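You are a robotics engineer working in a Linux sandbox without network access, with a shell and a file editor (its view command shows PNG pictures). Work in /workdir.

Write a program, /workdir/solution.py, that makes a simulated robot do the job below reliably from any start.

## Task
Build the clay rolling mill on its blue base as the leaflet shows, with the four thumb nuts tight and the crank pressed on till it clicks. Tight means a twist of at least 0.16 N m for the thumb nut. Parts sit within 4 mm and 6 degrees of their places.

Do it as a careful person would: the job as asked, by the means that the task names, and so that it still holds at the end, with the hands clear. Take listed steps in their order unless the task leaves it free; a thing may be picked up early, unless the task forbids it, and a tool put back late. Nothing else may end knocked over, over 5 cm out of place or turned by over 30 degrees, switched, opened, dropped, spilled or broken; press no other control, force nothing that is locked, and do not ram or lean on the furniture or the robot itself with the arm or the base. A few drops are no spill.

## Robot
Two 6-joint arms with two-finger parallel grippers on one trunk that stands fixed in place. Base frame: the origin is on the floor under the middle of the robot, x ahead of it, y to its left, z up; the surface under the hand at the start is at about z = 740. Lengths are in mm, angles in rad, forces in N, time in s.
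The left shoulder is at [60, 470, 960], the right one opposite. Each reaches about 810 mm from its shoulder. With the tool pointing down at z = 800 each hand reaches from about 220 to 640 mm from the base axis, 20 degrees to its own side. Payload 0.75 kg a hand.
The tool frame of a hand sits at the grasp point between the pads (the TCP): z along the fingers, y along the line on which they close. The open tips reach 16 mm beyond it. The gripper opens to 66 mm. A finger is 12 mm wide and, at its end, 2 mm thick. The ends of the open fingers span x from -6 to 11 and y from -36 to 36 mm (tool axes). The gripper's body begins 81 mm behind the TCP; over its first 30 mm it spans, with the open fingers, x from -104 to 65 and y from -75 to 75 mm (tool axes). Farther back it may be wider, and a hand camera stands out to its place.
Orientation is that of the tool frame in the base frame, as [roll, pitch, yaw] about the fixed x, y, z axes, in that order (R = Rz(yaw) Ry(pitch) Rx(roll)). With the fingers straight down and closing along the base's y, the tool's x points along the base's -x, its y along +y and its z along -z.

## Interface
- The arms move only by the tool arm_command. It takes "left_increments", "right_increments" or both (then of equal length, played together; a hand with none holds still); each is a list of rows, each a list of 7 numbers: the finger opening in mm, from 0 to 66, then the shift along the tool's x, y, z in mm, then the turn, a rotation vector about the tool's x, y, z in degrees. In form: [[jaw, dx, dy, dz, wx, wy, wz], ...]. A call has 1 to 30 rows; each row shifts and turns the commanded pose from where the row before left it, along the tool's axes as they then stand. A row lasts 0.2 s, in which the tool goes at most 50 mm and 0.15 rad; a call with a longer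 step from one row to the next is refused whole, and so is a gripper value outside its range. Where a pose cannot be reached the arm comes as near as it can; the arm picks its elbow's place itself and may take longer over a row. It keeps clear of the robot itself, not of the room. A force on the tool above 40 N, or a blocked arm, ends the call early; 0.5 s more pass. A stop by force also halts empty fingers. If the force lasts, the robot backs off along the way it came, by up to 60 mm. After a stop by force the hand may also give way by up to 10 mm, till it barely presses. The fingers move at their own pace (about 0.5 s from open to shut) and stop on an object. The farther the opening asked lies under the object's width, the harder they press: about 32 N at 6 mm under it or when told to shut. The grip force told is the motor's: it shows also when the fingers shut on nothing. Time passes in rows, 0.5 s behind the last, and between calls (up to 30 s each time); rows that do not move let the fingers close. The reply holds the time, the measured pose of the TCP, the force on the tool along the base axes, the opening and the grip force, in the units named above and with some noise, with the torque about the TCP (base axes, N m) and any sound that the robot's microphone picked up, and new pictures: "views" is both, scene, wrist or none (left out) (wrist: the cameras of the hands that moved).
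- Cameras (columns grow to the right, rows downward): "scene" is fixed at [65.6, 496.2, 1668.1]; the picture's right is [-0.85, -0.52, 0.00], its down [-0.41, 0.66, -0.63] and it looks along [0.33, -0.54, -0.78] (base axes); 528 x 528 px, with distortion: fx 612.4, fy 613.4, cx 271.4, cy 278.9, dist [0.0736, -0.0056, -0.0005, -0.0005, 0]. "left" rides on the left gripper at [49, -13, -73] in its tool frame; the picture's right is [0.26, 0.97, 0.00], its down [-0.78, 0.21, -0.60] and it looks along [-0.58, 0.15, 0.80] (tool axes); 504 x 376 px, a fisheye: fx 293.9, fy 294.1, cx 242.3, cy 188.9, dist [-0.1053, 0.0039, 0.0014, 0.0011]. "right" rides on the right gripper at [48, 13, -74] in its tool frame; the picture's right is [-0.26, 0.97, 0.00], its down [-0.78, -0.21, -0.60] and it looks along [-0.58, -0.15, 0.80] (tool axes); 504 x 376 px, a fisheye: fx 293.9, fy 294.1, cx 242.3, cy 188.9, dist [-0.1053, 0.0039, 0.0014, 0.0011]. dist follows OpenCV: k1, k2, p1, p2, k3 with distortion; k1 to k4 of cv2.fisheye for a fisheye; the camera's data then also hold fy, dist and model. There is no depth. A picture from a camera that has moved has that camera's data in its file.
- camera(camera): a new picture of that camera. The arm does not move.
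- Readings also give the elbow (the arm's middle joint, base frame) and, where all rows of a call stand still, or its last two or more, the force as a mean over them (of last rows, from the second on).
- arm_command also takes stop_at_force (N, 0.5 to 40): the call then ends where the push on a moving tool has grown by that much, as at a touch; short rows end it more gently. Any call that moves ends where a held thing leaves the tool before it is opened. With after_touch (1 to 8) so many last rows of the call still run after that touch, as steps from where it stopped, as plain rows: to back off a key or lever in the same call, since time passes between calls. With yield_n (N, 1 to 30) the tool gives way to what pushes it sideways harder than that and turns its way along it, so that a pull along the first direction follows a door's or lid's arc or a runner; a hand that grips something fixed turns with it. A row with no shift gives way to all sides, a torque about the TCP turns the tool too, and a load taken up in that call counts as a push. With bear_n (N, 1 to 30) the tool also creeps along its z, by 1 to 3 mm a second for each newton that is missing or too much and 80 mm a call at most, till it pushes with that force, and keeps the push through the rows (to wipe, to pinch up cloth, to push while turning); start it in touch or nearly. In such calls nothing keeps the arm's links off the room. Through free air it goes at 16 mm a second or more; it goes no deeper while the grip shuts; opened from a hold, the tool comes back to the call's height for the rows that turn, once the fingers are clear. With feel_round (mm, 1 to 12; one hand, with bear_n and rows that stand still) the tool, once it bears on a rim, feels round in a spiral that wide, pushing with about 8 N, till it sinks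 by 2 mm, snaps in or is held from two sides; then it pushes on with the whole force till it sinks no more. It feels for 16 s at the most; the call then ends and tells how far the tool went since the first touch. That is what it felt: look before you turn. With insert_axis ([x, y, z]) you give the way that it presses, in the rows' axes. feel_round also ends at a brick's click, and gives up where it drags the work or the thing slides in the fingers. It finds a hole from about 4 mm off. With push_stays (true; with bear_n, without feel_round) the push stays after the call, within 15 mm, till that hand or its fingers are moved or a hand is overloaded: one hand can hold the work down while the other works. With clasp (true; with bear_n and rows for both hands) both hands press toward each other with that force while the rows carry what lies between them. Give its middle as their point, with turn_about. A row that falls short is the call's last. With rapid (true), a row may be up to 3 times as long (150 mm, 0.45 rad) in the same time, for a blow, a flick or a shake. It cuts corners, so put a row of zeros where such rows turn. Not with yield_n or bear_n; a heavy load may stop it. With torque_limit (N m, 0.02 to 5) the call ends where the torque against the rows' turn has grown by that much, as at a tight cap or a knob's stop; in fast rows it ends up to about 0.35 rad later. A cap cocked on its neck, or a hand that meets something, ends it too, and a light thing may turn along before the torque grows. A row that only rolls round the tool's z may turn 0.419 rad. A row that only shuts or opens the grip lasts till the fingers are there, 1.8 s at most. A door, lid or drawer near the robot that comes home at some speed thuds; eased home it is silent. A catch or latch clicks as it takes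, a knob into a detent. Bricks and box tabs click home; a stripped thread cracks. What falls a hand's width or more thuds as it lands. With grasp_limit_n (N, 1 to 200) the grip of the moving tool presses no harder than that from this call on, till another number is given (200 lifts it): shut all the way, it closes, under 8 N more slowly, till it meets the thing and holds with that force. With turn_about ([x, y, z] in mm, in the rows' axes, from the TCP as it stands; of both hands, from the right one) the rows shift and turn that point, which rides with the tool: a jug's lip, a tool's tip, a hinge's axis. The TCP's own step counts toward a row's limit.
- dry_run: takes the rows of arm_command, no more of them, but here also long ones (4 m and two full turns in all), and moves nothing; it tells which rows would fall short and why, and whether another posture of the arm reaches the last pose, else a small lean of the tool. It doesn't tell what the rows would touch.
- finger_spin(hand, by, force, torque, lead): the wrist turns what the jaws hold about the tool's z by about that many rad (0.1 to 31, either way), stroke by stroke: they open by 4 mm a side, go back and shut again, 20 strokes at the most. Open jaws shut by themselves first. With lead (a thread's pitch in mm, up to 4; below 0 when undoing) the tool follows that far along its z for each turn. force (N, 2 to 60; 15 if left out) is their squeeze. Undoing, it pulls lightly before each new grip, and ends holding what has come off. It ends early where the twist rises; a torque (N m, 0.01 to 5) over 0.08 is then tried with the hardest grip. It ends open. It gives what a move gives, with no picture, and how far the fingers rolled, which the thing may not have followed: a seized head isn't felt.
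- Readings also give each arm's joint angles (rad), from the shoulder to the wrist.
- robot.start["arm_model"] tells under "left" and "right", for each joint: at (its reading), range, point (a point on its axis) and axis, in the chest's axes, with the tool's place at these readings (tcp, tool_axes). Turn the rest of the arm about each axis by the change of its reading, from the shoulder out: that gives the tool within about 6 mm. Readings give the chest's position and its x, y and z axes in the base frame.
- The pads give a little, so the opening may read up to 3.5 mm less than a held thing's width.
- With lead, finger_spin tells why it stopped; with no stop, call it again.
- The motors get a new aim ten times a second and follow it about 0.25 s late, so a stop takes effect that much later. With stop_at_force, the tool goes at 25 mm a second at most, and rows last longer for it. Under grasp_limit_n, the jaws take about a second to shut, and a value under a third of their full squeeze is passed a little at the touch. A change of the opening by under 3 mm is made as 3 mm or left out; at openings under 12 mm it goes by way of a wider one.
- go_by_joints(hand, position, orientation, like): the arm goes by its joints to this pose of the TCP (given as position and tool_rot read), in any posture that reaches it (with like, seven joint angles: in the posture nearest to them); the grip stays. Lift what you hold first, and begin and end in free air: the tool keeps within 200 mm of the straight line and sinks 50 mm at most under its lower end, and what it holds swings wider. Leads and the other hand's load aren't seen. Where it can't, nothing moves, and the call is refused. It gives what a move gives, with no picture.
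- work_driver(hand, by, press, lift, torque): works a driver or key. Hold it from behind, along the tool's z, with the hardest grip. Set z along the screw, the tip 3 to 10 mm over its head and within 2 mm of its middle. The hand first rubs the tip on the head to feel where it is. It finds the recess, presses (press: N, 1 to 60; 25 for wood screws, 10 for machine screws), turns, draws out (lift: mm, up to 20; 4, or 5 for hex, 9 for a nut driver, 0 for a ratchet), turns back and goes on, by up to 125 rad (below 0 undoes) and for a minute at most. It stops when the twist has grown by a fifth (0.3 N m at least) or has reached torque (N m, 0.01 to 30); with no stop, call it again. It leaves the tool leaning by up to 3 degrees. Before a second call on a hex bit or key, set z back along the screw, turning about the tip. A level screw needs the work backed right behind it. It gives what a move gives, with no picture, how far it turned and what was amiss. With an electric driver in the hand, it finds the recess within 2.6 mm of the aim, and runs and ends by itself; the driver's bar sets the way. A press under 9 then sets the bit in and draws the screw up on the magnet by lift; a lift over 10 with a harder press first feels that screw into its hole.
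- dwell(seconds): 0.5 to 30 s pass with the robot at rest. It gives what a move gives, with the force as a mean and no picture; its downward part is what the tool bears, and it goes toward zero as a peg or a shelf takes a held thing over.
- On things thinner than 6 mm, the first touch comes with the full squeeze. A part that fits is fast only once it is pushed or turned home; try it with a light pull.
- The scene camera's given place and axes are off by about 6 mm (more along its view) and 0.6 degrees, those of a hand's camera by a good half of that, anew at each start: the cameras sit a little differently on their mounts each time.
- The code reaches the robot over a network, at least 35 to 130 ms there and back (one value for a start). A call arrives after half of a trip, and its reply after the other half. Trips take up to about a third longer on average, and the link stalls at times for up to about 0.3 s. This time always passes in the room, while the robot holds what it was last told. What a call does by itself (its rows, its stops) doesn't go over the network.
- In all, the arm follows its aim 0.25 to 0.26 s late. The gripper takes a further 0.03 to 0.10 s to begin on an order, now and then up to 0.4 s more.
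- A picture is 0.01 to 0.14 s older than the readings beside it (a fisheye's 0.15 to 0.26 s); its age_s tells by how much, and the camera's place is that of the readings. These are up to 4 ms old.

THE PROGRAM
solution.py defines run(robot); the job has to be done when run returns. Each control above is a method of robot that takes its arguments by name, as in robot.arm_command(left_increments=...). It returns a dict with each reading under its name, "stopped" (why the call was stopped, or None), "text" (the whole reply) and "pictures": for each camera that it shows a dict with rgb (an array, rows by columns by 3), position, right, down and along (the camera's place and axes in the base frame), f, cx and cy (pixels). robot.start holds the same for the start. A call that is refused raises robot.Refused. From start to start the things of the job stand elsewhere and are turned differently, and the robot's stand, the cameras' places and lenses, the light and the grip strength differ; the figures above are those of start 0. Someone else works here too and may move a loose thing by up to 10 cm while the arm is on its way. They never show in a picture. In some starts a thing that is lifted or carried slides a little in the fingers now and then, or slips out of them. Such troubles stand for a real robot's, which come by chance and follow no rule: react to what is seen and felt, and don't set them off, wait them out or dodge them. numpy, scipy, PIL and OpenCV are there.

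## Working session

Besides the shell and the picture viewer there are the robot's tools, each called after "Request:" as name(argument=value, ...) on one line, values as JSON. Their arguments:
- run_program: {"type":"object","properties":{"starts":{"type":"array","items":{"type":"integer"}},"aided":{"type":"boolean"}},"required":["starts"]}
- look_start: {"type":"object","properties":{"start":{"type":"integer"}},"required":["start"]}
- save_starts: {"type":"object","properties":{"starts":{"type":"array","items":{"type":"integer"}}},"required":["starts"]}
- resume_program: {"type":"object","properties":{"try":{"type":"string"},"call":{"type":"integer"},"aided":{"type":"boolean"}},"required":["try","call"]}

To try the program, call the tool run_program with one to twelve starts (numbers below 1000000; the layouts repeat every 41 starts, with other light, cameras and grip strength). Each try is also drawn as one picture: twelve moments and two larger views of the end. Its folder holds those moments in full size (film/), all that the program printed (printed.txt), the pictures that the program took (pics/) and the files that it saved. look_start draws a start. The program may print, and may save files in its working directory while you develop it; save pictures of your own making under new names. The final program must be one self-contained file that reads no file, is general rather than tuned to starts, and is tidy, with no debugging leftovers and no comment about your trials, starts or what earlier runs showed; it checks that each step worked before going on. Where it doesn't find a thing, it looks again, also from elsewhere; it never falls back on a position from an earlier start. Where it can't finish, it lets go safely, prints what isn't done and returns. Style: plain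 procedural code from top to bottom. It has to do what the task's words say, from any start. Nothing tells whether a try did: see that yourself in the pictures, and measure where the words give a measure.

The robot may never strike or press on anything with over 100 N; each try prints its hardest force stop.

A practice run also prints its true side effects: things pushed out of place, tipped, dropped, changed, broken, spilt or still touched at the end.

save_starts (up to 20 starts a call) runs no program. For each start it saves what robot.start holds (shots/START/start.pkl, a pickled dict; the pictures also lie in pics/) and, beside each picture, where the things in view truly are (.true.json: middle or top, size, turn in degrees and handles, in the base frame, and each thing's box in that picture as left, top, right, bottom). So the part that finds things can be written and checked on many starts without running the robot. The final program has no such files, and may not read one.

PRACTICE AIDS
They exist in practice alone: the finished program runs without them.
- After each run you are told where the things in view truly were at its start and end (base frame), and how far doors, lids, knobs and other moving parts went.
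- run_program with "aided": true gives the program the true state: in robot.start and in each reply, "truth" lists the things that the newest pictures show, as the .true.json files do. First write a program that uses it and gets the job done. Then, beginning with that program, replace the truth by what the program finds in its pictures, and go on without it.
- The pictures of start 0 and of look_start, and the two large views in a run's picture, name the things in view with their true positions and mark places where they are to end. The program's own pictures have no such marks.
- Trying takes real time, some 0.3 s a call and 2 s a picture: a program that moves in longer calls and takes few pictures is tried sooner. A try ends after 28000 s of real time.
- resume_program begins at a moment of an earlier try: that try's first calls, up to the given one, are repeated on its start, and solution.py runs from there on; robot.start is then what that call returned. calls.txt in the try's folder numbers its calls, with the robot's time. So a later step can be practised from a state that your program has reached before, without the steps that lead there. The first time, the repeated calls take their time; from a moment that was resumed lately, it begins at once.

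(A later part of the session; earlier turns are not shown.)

```bash
cd /workdir && cat runs/018_start3/out.txt | cut -c1-900 && cat dev/x1.py && wc dev/src/*.py
```

```text
[ 447] CHECKPOINT fit_part clock 0 real 32
[ 447] fit_part left seat:thumb nut[ 27.   66.2 113. ]
[ 449]   look l gap24.1 bas65:0.9/0.9/s1.3 dri76:0.9/1.0/s1.5 spa67:0.9/1.0/s1.5 cap78:0.6/1.0/s2.9 thu71:0.9/1.0/s1.0 HELD  [ 0.7  0.1 19.4]
[ 450]   settle True [ 0.  -0.1 -0.1] [0.3 0.1 0.2] F [ 2.1 -2.2  5.2]
[ 451]   look l gap24.1 bas65:0.9/0.9/s0.6 dri76:0.9/1.0/s2.1 fee103:0.4/1.0/s2.8 spa67:0.8/1.0/s3.0 cap78:0.7/1.0/s1.9 thu71:1.0/0.9/s0.7 HELD  [ 0.9  0.2 19.2]
[ 454]   settle True [ 0.2  0.3 -0.6] [-0.2  0.1 -0. ] F [-5.3  6.4  1.5]
[ 455]   lower [363.2 108.7 881.4] miss [ 0.5 -0.5  0.1] [ 0.5 -0.1 -0.1] F [ 1.8 -2.6  5.5]
[ 455] start read [361.3 110.7 879.5] cmd [360.7 112.3 872.8] q [-49.   37.8  76.4  -2.6  63.6  -2.6] nut [([361.0, 108.0, 869.0], -88.0)] F [1.8, -2.6, 5.5] [0.38, 0.21, 0.0]
[ 455] CHECKPOINT x clock 669 real 41
[ 456] !! dry_run stopped: None | left hand would fall short: row 1 (row 1: joint 2 at its end (1 is at the shoulder); short by 582.0 mm and 0.0 rad; no clear posture reaches the last pose from here)
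[ 456] left hand would fall short: row 1 (row 1: joint 2 at its end (1 is at the shoulder); short by 582.0 mm and 0.0 rad; no clear posture reaches the last pose from here)
[ 457] !! finger_spin stopped: None | fingers rolled: 7.47 / strokes: 9
[ 457] clock: 734.0
left_position: [360.7, 110.7, 880.8]
left_tool_rot: [3.082, -0.003, -0.447]
left_contact_force: [-5.2, 5.0, -0.7]
left_mean force: [-3.57, 2.89, -0.23]
left_torque: [-0.02, -0.11, 0.03]
left_finger_gap: 38.4
left_finger_force: 0.1
left_joint angles: [0.852, 0.468, 0.0, 1.517, 0.059, 1.129, -2.761]
left_elbow: [184.0, 328.1, 1201.2]
right_position: [230.6, -399.8, 995.7]
right_tool_rot: [-3.14, 0.07, -3.09]
right_contact_force: [0.9, 0.3, 0.0]
right_mean force: [0.74, 0.56, 0.26]
right_torque: [0.05, -0.02, -0.01]
right_finger_gap: 25.2
right_finger_force: 0.0
right_joint angles: [0.419, -0.618, 0.0, 2.335, -0.028, 1.361, 0.37]
right_elbow: [-55.0, -520.9, 1238.9]
chest position: [0.1, 0.1, 960.3]
chest axes: [[1.0, 0.0, 0.0], [0.0, 1.0, 0.0], [0.0, 0.0, 1.0]]
fingers rolled: 7.47
strokes: 9
[ 457] spun read [360.7 110.7 880.8] cmd [360.7 112.3 872.8] q [-48.8  38.1  75.7  -3.4  64.8 158.2] nut [([361.0, 108.0, 868.0], -150.0)] F [-5.2, 5.0, -0.7] [-0.02, -0.11, 0.03]
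[ 458] rest read [360.8 110.8 880.8] cmd [360.7 112.3 872.8] q [-48.8  38.1  75.7  -3.4  64.8 158.3] nut [([361.0, 108.0, 868.0], -150.0)] F [-3.7, 4.4, -0.3] [-0.39, -0.22, 0.04]
[ 459] !! finger_spin stopped: the arm has no room for the strokes | fingers rolled: 0.035 / strokes: 3 / stopped: the arm has no room for the strokes
[ 459] 
[ 459] spun read [363.2 109.2 857.5] cmd [360.7 112.3 872.8] q [-49.1  40.6  76.3  -2.4  61.7 166.4] nut [([361.0, 108.0, 868.0], -160.0)] F [-0.6, 3.2, 4.9] [0.08, 0.01, 0.13]
[ 460] rest read [363.3 109.3 857.5] cmd [360.7 112.3 872.8] q [-49.1  40.5  76.3  -2.3  61.8 166. ] nut [([361.0, 108.0, 868.0], -160.0)] F [-0.6, 4.1, 4.7] [0.29, 0.05, 0.25]
[ 461] !! finger_spin stopped: the grip shut on nothing | fingers rolled: 0.0 / strokes: 1 / stopped: the grip shut on nothing
[ 461] 
[ 461] spun read [362.8 109.7 857.1] cmd [360.7 112.3 872.8] q [-49.1  40.6  76.3  -2.3  61.9 141. ] nut [([361.0, 108.0, 868.0], -163.0)] F [-3.5, 2.4, 1.5] [-0.01, -0.34, 0.01]
[ 462] rest read [362.8 109.7 857.1] cmd [360.7 112.3 872.8] q [-49.2  40.6  76.4  -2.1  61.8 140.5] nut [([361.0, 108.0, 868.0], -162.0)] F [0.5, 1.2, 3.5] [0.2, 0.12, 0.11]
[ 463] !! finger_spin stopped: the twist at the wrist rose to the torque asked for | fingers rolled: 0.995 / strokes: 2 / stopped: the twist at the wrist rose to the torque asked for
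[ 463] 
[ 463] spun read [363.5 109.7 856.1] cmd [360.7 112.3 872.8] q [-49.3  40.4  76.9  -1.7  60.9 137.3] nut [([361.0, 108.0, 868.0], 162.0)] F [1.9, -3.2, 1.2] [0.22, 0.08, -0.07]
[ 464] rest read [363.5 109.8 856.1] cmd [360.7 112.3 872.8] q [-49.2  40.4  76.9  -1.8  60.9 137.4] nut [([361.0, 108.0, 868.0], 162.0)] F [-1.7, 2.3, 0.4] [0.08, -0.18, 0.08]
[ 465] !! finger_spin stopped: the grip shut on nothing | fingers rolled: 0.506 / strokes: 1 / stopped: the grip shut on nothing
[ 465] 
[ 465] spun read [363.8 105.9 830.2] cmd [360.7 112.3 872.8] q [-49.9  43.6  76.8  -0.7  58.3 111.5] nut [([361.0, 108.0, 868.0], 134.0)] F [0.1, 0.7, 7.0] [0.11, 0.04, -0.19]
[ 466] rest read [363.7 105.8 830.2] cmd [360.7 112.3 872.8] q [-49.9  43.6  76.8  -0.8  58.3 112.6] nut [([361.0, 108.0, 868.0], 134.0)] F [0.4, -0.1, 6.4] [-0.22, -0.06, -0.38]
[ 466] END clock 920 real 216
def experiment(job):
    arm=job.arms[0];seat=job.seats[10];job.robot=DEV.robot
    try: fit_part(job,arm,seat)
    except Trouble: pass
    def st(l):
        say(l,'read',arm.read[:3,3],'cmd',arm.command[:3,3],'q',arm.joints/DEG,'nut',[(t['centre'],t['yaw']) for t in DEV.truth if 'nut' in t['name'] and t['centre'][2]>800], 'F',job.reply['left_contact_force'],job.reply['left_torque'])
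    st('start');checkpoint(job,'x')
    r=job.robot.dry_run(left_increments=[[0,0,0,900,0,0,0]]);say(r['text'])
    for k in range(5):
        note_reply(job,job.robot.finger_spin(hand='left',by=12,force=15,torque=0.22,lead=1.25));say(job.reply['text'][:900] if k==0 else '');st('spun')
        rest(job,arm,views='wrist');st('rest');cv2.imwrite(f'n{k}.png',job.reply['pictures']['left']['rgb'][::-1,::-1,::-1])
        if job.reply['stopped']: break
   87   274  1908 dev/src/a_geom.py
   83   524  3739 dev/src/b_kin.py
  120   667  4697 dev/src/c_move.py
  119   831  5759 dev/src/d_kit.py
  551  3380 25067 dev/src/e_see.py
  274  2011 13558 dev/src/f_plan.py
  139   945  7179 dev/src/g_order.py
  161   767  5958 dev/src/h_hands.py
  156   740  6365 dev/src/i_task.py
 1690 10139 74230 total
```

```bash
cd /workdir && cat dev/src/a_geom.py dev/src/b_kin.py dev/src/c_move.py dev/src/d_kit.py
```

```text
"""Builds the clay rolling mill from its kit, in the order of the leaflet."""
from itertools import product
from types import SimpleNamespace as Record

import cv2
import numpy as np

TABLE = 740.0
DEG = np.pi / 180
X, Y, Z = np.eye(3)
DOWN = np.diag([-1.0, 1.0, -1.0])


class Trouble(Exception):
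    """A step did not work."""


# ---------------------------------------------------------------- geometry

def norm(v):
    return float(np.linalg.norm(v))


def unit(v):
    return np.asarray(v, float) / (norm(v) + 1e-12)


def turn(v):
    return cv2.Rodrigues(np.array(v, float))[0]


def turn_vector(R):
    return cv2.Rodrigues(np.array(R, float))[0].ravel()


def frame(R=np.eye(3), p=(0, 0, 0)):
    T = np.eye(4)
    T[:3, :3], T[:3, 3] = R, p
    return T


def shift(p):
    return frame(p=p)


def spin(v, about=(0, 0, 0)):
    R = turn(v)
    return frame(R, about - R @ about)


def inverse(T):
    return frame(T[:3, :3].T, -T[:3, :3].T @ T[:3, 3])


def apply(T, P):
    return np.asarray(P, float) @ T[:3, :3].T + T[:3, 3]


def from_step(v):
    return frame(turn(v[3:]), v[:3])


def to_step(T):
    """Shift and turn vector of a frame; exact also for very small turns."""
    R = T[:3, :3]
    w = np.array([R[2, 1] - R[1, 2], R[0, 2] - R[2, 0], R[1, 0] - R[0, 1]]) / 2
    return np.r_[T[:3, 3], w if np.trace(R) > 2.9999 else turn_vector(R)]


def apart(A, B):
    """Distance in mm and angle in degrees between two frames."""
    step = to_step(inverse(A) @ B)
    return norm(step[:3]), norm(step[3:]) / DEG


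def between(A, B, share):
    return A @ from_step(share * to_step(inverse(A) @ B))


def heading(T):
    return np.arctan2(T[1, 0], T[0, 0])


def pointing(p, yaw=0.0, lean=0.0, roll=0.0):
    """Tool frame at p whose fingers lean from straight down toward the bearing yaw."""
    return frame(turn(Z * yaw * DEG) @ turn(-Y * lean * DEG) @ DOWN @ turn(Z * roll * DEG), p)


# ---------------------------------------------------------------- arm kinematics

JOINT_LOW = np.array([-2.6, -1.5, 0.3, -2.9, 0.25, -2.98])
JOINT_HIGH = np.array([2.6, 1.36, 2.8, 2.9, 2.15, 2.98])
# Spread of an arm's own errors: joint zeros, sag under weight, stand, tool, link lengths, and a passing rest.
ARM_SPREAD = np.r_[np.array([1.5, 1.4, 1.5, 3.5, 1.8, 2.8, 0.5, 0.7, 2, 2]) * DEG, [4] * 3, [0.7 * DEG] * 2,
                   [2.5] * 3, [0.7 * DEG] * 2, [2] * 2, [0.5] * 3, [0.15 * DEG] * 3]


def make_arm(start, name):
    model = start["arm_model"][name]
    shoulder, elbow, wrist = (np.array(model["point"][j]) for j in (1, 3, 5))
    arm = Record(name=name, kind=None, grey=np.full(3, 130.0), knows_grey=False, knows_base=False, slopes=None,
                 side=1 if name == "left" else -1, jaw=66.0, held=None, way=np.zeros(6),
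                 shoulder=shoulder + start["chest position"], errors=np.zeros(len(ARM_SPREAD)),
                 links=np.array([norm(elbow - shoulder), norm(wrist - elbow), norm(model["tcp"] - wrist)]))
    take_readings(arm, start)
    arm.command = arm.faded_at = arm.read
    return arm


def take_readings(arm, reply):
    roll, pitch, yaw = reply[arm.name + "_tool_rot"]
    arm.read = frame(turn(Z * yaw) @ turn(Y * pitch) @ turn(X * roll), reply[arm.name + "_position"])
    arm.joints = joints_of(arm, arm.read)
    arm.gap = reply[arm.name + "_finger_gap"]


def reach(arm, T):
    """Distance from the shoulder to the wrist."""
    return norm(T[:3, 3] - arm.links[2] * T[:3, 2] - arm.shoulder)


def joints_of(arm, T):
    upper, lower, hand = arm.links
    w = T[:3, 3] - hand * T[:3, 2] - arm.shoulder
    bend = np.arccos(np.clip((w @ w - upper ** 2 - lower ** 2) / (2 * upper * lower), -1, 1))
    tilt = np.arctan2(np.hypot(w[0], w[1]), w[2]) - np.arctan2(lower * np.sin(bend), upper + lower * np.cos(bend))
    waist = np.arctan2(w[1], w[0])
    R = (turn(Z * waist) @ turn(Y * (tilt + bend))).T @ T[:3, :3]
    return np.array([waist, tilt, bend, np.arctan2(R[1, 2], R[0, 2]), np.arccos(np.clip(R[2, 2], -1, 1)),
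                     np.arctan2(R[2, 1], -R[2, 0])])


def chain(q, links):
    """Joint axes, points on them, and the tool frame, all from the shoulder."""
    R, p, axes, points = np.eye(3), np.zeros(3), [], []
    for axis, angle, length in zip((Z, Y, Y, Z, Y, Z), q, (0, links[0], links[1], 0, 0, links[2])):
        axes.append(R @ axis)
        points.append(p)
        R = R @ turn(axis * angle)
        p = p + R[:, 2] * length
    return np.array(axes), np.array(points), frame(R, p)


def pose_of(arm, q):
    """The tool's pose as the motors reckon it."""
    return shift(arm.shoulder) @ chain(q, arm.links)[2]


def true_pose(arm, q=None, errors=None):
    """The tool's pose with the errors that the pictures have shown so far."""
    q = arm.joints if q is None else q
    e = arm.errors if errors is None else errors
    axes, points, T = chain(q, arm.links)
    masses = np.array([points[2] / 2, (points[2] + points[4]) / 2, T[:3, 3] - 110 * T[:3, 2]])
    angles = q + e[:6]
    for k, (j, first) in enumerate(((1, 0), (2, 1), (3, 2), (4, 2))):
        lever = np.array([0.008, 0.007, 0.009])[first:] @ (masses[first:] - points[j])
        angles[j] += e[6 + k] * (lever[0] * axes[j, 1] - lever[1] * axes[j, 0])
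    T = chain(angles, arm.links + np.r_[e[20:22], 0])[2]
    return frame(turn([e[13], e[14], 0]), arm.shoulder + e[10:13]) @ T @ from_step(np.r_[e[15:20], 0] + e[22:])


def joints_for(arm, T):
    """The joint readings at which the tool truly stands at T."""
    goal = T
    for _ in range(5):
        q = joints_of(arm, goal)
        goal = pose_of(arm, q) @ inverse(true_pose(arm, q)) @ T
    return joints_of(arm, goal)


# ---------------------------------------------------------------- moving the soft arms

# Friction lets a joint trail its aim by PLAY; weight pulls it off by DROOP.
PLAY = np.array([0.15, 1.1, 0.4, 0.22, 0.25, 0.22]) * DEG
DROOP = np.array([0, -0.5, 0, 0, 0, 0]) * DEG


def rows_for(arm, aims):
    rows = []
    for q in aims:
        T = pose_of(arm, q)
        step = to_step(inverse(arm.command) @ T)
        pieces = int(max(norm(step[:3]) / 48, norm(step[3:]) / 0.145)) + 1
        for k in range(pieces):
            part = between(arm.command, T, 1 / (pieces - k))
            step = to_step(inverse(arm.command) @ part)
            rows.append([float(v) for v in np.r_[arm.jaw, step[:3], step[3:] / DEG]])
            arm.command = part
    return rows


def note_reply(job, reply):
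    for arm in job.arms:
        take_readings(arm, reply)
    job.reply = reply


def play(job, moves, **options):
    """Plays joint aims for one arm or both. Tells whether they ran to their end."""
    rows = [rows_for(arm, aims) for arm, aims in moves]
    count = max(map(len, rows))
    for (arm, _), own in zip(moves, rows):
        own += [[arm.jaw, 0, 0, 0, 0, 0, 0]] * (count - len(own))
    for k in range(0, count, 30):
        calls = {arm.name + "_increments": own[k:k + 30] for (arm, _), own in zip(moves, rows)}
        note_reply(job, job.robot.arm_command(**calls, **options))
        if job.reply["stopped"]:
            for arm, _ in moves:
                arm.command = arm.read
            return False
    return True


def aims_along(arm, path):
    """Aims that lead each joint by its friction, so that the arm itself keeps to the path."""
    aims, last = [], arm.joints
    for q in path:
        arm.way = np.where(np.abs(q - last) > 0.02 * DEG, np.sign(q - last), arm.way)
        aims.append(q + DROOP + PLAY * arm.way)
        last = q
    return aims


def paced(arm, path, pace):
    """Takes points from a joint path, pace mm apart, with a soft start and end."""
    path = np.array([arm.joints, *path])
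    poses = [pose_of(arm, q) for q in path]
    steps = [apart(a, b) for a, b in zip(poses, poses[1:])]
    way = np.r_[0, np.cumsum([max(mm / pace, degrees / min(7.5, pace / 3), 1e-6) for mm, degrees in steps])]
    count = int(way[-1]) + (3 if way[-1] > 1.5 else 1)
    speed = np.minimum(np.minimum(np.arange(count), np.arange(count)[::-1]) * 0.35 + 0.35, 1)
    marks = np.cumsum(speed) / speed.sum() * way[-1]
    return np.array([np.interp(marks, way, path[:, j]) for j in range(6)]).T


def straight(arm, A, B):
    count = int(max(apart(A, B)[0] / 12, apart(A, B)[1] / 4)) + 1
    return [joints_for(arm, between(A, B, (k + 1) / count)) for k in range(count)]


def follow(job, arm, path, pace=35.0, **options):
    return play(job, [(arm, aims_along(arm, paced(arm, path, pace)))], **options)


def glide(job, arm, T, pace=15.0, **options):
    """Moves the tool on a straight line to its true pose T."""
    return follow(job, arm, straight(arm, true_pose(arm), T), pace, **options)


def rest(job, arm, **options):
    return play(job, [(arm, [joints_of(arm, arm.command)])], **options)


def grip(job, arm, opening, **options):
    arm.jaw = float(np.clip(opening, 0, 66))
    rest(job, arm, **options)


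def correction(arm, T, point, slack):
    """The joint step that best brings the tool to T, judged at a point of the tool."""
    now = true_pose(arm)
    axes, points, _ = chain(arm.joints, arm.links)
    at = apply(now, point)
    J = np.c_[np.cross(axes, at - arm.shoulder - points), axes].T
    miss = np.r_[apply(T, point) - at, turn_vector(T[:3, :3] @ now[:3, :3].T)]
    weight = 1 / np.r_[slack, [0.5 * DEG] * 3]
    A = J * weight[:, None]
    ease = np.array([2, 0.2, 0.4, 0.15, 0.15, 0.5]) * DEG
    return np.linalg.solve(A.T @ A + np.diag(ease ** -2), A.T @ (weight * miss)), miss


def nudge(job, arm, step):
    active = np.abs(step) > np.array([0.03, 0.12, 0.07, 0.12, 0.12, 0.15]) * DEG
    reverse = active & (np.sign(step) != arm.way)
    aim = joints_of(arm, arm.command) + 0.9 * step * active + reverse * np.sign(step) * PLAY * [1, 1.6, 1, 1, 1, 1]
    arm.way = np.where(active, np.sign(step), arm.way)
    return play(job, [(arm, [aim])])


def settle(job, arm, T, within=0.6, point=(0, 0, 0), slack=(0.4, 0.4, 1.0), tries=8):
    """Corrects the aim from the readings till the tool stands at T in free air."""
    for _ in range(tries):
        step, miss = correction(arm, T, point, slack)
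        if norm(miss[:3] / slack) * min(slack) < within and norm(miss[3:]) < (0.5 + 0.5 * within) * DEG:
            return True
        if not nudge(job, arm, step):
            return False
    return norm(miss[:3]) < 3 * within


# ---------------------------------------------------------------- the kit's shapes

def box(x, y, z, colour=None):
    low, high = np.array([x, y, z], float).T
    return Record(form="box", a=low, b=high, colour=colour)


def rod(a, b, r, colour=None):
    return Record(form="rod", a=np.array(a, float), b=np.array(b, float), r=r, colour=colour)


def across(n):
    u = unit(np.cross(n, X if abs(n[0]) < 0.8 else Y))
    return u, np.cross(n, u)


def line(a, b, gap=3.0):
    """Points on an edge, each with the edge's direction."""
    a, b = np.array(a, float), np.array(b, float)
    count = max(2, round(norm(b - a) / gap))
    return np.c_[a + (np.arange(count)[:, None] + 0.5) / count * (b - a), np.tile(unit(b - a), (count, 1))]


def ring(centre, n, r, gap=3.0):
    u, v = across(n)
    angle = np.linspace(0, 2 * np.pi, max(12, int(6.3 * r / gap)), endpoint=False)[:, None]
    return np.c_[centre + r * (np.cos(angle) * u + np.sin(angle) * v), np.cos(angle) * v - np.sin(angle) * u]


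def edges_of(solid):
    if solid.form == "rod":
        return np.vstack([ring(end, unit(solid.b - solid.a), solid.r) for end in (solid.a, solid.b)])
    corners = [np.where(high, solid.b, solid.a) for high in product((0, 1), repeat=3)]
    return np.vstack([line(corners[k], corners[k | bit]) for k in range(8) for bit in (1, 2, 4) if not k & bit])


def skin_of(solid, gap=5.0):
    """Points on the faces of a solid."""
    if solid.form == "rod":
        n = unit(solid.b - solid.a)
        rings = [ring(c, n, solid.r, gap) for c in line(solid.a, solid.b, gap)[:, :3]]
        rings += [ring(c, n, 0.7 * solid.r, gap) for c in (solid.a, solid.b)]
        return np.vstack(rings)[:, :3]
    marks = [line(X * a, X * b, gap)[:, 0] for a, b in zip(solid.a, solid.b)]
    return np.array([p for k in range(3) for p in product(*marks[:k], (solid.a[k], solid.b[k]), *marks[k + 1:])])


def distance(solids, P):
    """Distance of each point from the nearest of the solids; below zero inside."""
    nearest = np.full(len(P), 1e3)
    for s in solids:
        if s.form == "box":
            out = np.maximum(s.a - P, P - s.b)
        else:
            n, Q = unit(s.b - s.a), P - (s.a + s.b) / 2
            out = np.c_[np.abs(Q @ n) - norm(s.b - s.a) / 2, np.linalg.norm(Q - np.outer(Q @ n, n), axis=1) - s.r]
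        nearest = np.minimum(nearest, np.linalg.norm(np.maximum(out, 0), axis=1) + np.minimum(out.max(1), 0))
    return nearest


def make_kind(name, count, solids, marks=(), lies=0.0, period=np.pi):
    """marks: edges of holes; lies: height of its origin when at rest; period: turn after which it looks alike."""
    kind = Record(name=name, count=count, solids=solids, lies=lies, period=period)
    kind.rims = [edges_of(s)[:, :3] for s in solids]
    kind.edges = np.vstack([edges_of(s) for s in solids] + list(marks))
    skins = [skin_of(s) for s in solids]
    kind.skin = np.vstack(skins)
    kind.paint = np.concatenate([[s.colour or ""] * len(p) for s, p in zip(solids, skins)])
    kind.cloud = np.vstack(kind.rims + skins)
    kind.middle = (kind.cloud.min(0) + kind.cloud.max(0)) / 2
    kind.radius = np.linalg.norm(kind.cloud - kind.middle, axis=1).max()
    kind.colour = solids[0].colour
    return kind


PLATE, STUD_TOP, STUD_X, STUD_Y, POCKET_X = 16.0, 126.0, 27.0, 66.2, 45.0
PAIR = (-1, 1)


def make_block(name, height, colour):
    holes = [ring(np.array([s * STUD_X, 0, height]), Z, 4.8, 2) for s in PAIR]
    return make_kind(name, 2, [box((-39, 39), (-10, 10), (0.9, height), colour)], holes)


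def make_roller(name, journal, colour):
    solids = [rod((0, -54.5, 0), (0, 54.5, 0), 16, colour), rod((0, -journal, 0), (0, 78, 0), 4)]
    return make_kind(name, 1, solids, lies=22.0, period=np.pi if journal == 78 else 2 * np.pi)


POCKET = [(-10.6, -30.7), (10.6, -30.7), (10.6, 30.7), (-10.6, 30.7)]
BASE = make_kind("base", 1, [box((-75, 75), (-90, 90), (3, PLATE), "blue")] + [
    rod((s * STUD_X, t * STUD_Y, PLATE), (s * STUD_X, t * STUD_Y, STUD_TOP - 3), 3.8) for s in PAIR for t in PAIR], [
    line((s * POCKET_X + a[0], a[1], PLATE), (s * POCKET_X + b[0], b[1], PLATE))
    for s in PAIR for a, b in zip(POCKET, POCKET[1:] + POCKET)])
BEARING = make_block("bearing block", 30, "black")
SPACER = make_block("spacer", 37, "red")
CAP = make_block("cap", 30, "yellow")
IDLER = make_roller("idle roller", 78, "white")
DRIVER = make_roller("drive roller", 98, "green")
BOARD = make_kind("feed board", 2, [
    box((-26, 26), (-52, 52), (49, 54), "wood"), box((-9.5, 9.5), (-29.5, 29.5), (0, 49), "wood"),
    box((-26, 26), (-52, -44.3), (54, 70), "wood"), box((-26, 26), (44.3, 52), (54, 70), "wood")])
NUT = make_kind("thumb nut", 4, [rod(Z * 6.5, Z * 17.8, 12.5, "yellow"), rod(Z * 0.9, Z * 6.5, 8.3, "yellow")],
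                [ring(Z * 17.8, Z, 4, 2)], period=0.1)
CRANK = make_kind("crank", 1, [
    rod((45, -25, 0), (45, -53.8, 0), 10.3, "orange"), rod((0, 0, 0), (0, -18, 0), 10.5, "black"),
    box((-10, 55), (-24, -18), (-9.5, 9.5), "black")], [ring(np.zeros(3), Y, 4.5, 2)], lies=11.0, period=2 * np.pi)
KINDS = [BASE, BOARD, DRIVER, IDLER, SPACER, CAP, CRANK, BEARING, NUT]
# The wooden rest is placed from the rollers that lie on it.
REST = make_kind("roller rest", 1, [box((-57, 57), (-36, 36), (0, 6)), box((-55, 55), (-36, -25), (6, 12)),
                                    box((-55, 55), (25, 36), (6, 12))])

# One finger, from its pad outward, as two convex pieces.
FINGER = [np.array([(9.5, -0.5, 17.5), (-2, -0.5, 17.5), (9.5, 2.5, 17.5), (-28, 6, -56), (-28, 24, -56),
                    (19, 0, -38), (20.5, 26, -38)]),
          np.array([(x, y, z) for y in (3.5, 25.5) for x, z in (
              (19, -36), (24.5, -39.5), (27, -46), (26.5, -53), (23, -75), (-28, -75), (-28, -55))])]
```

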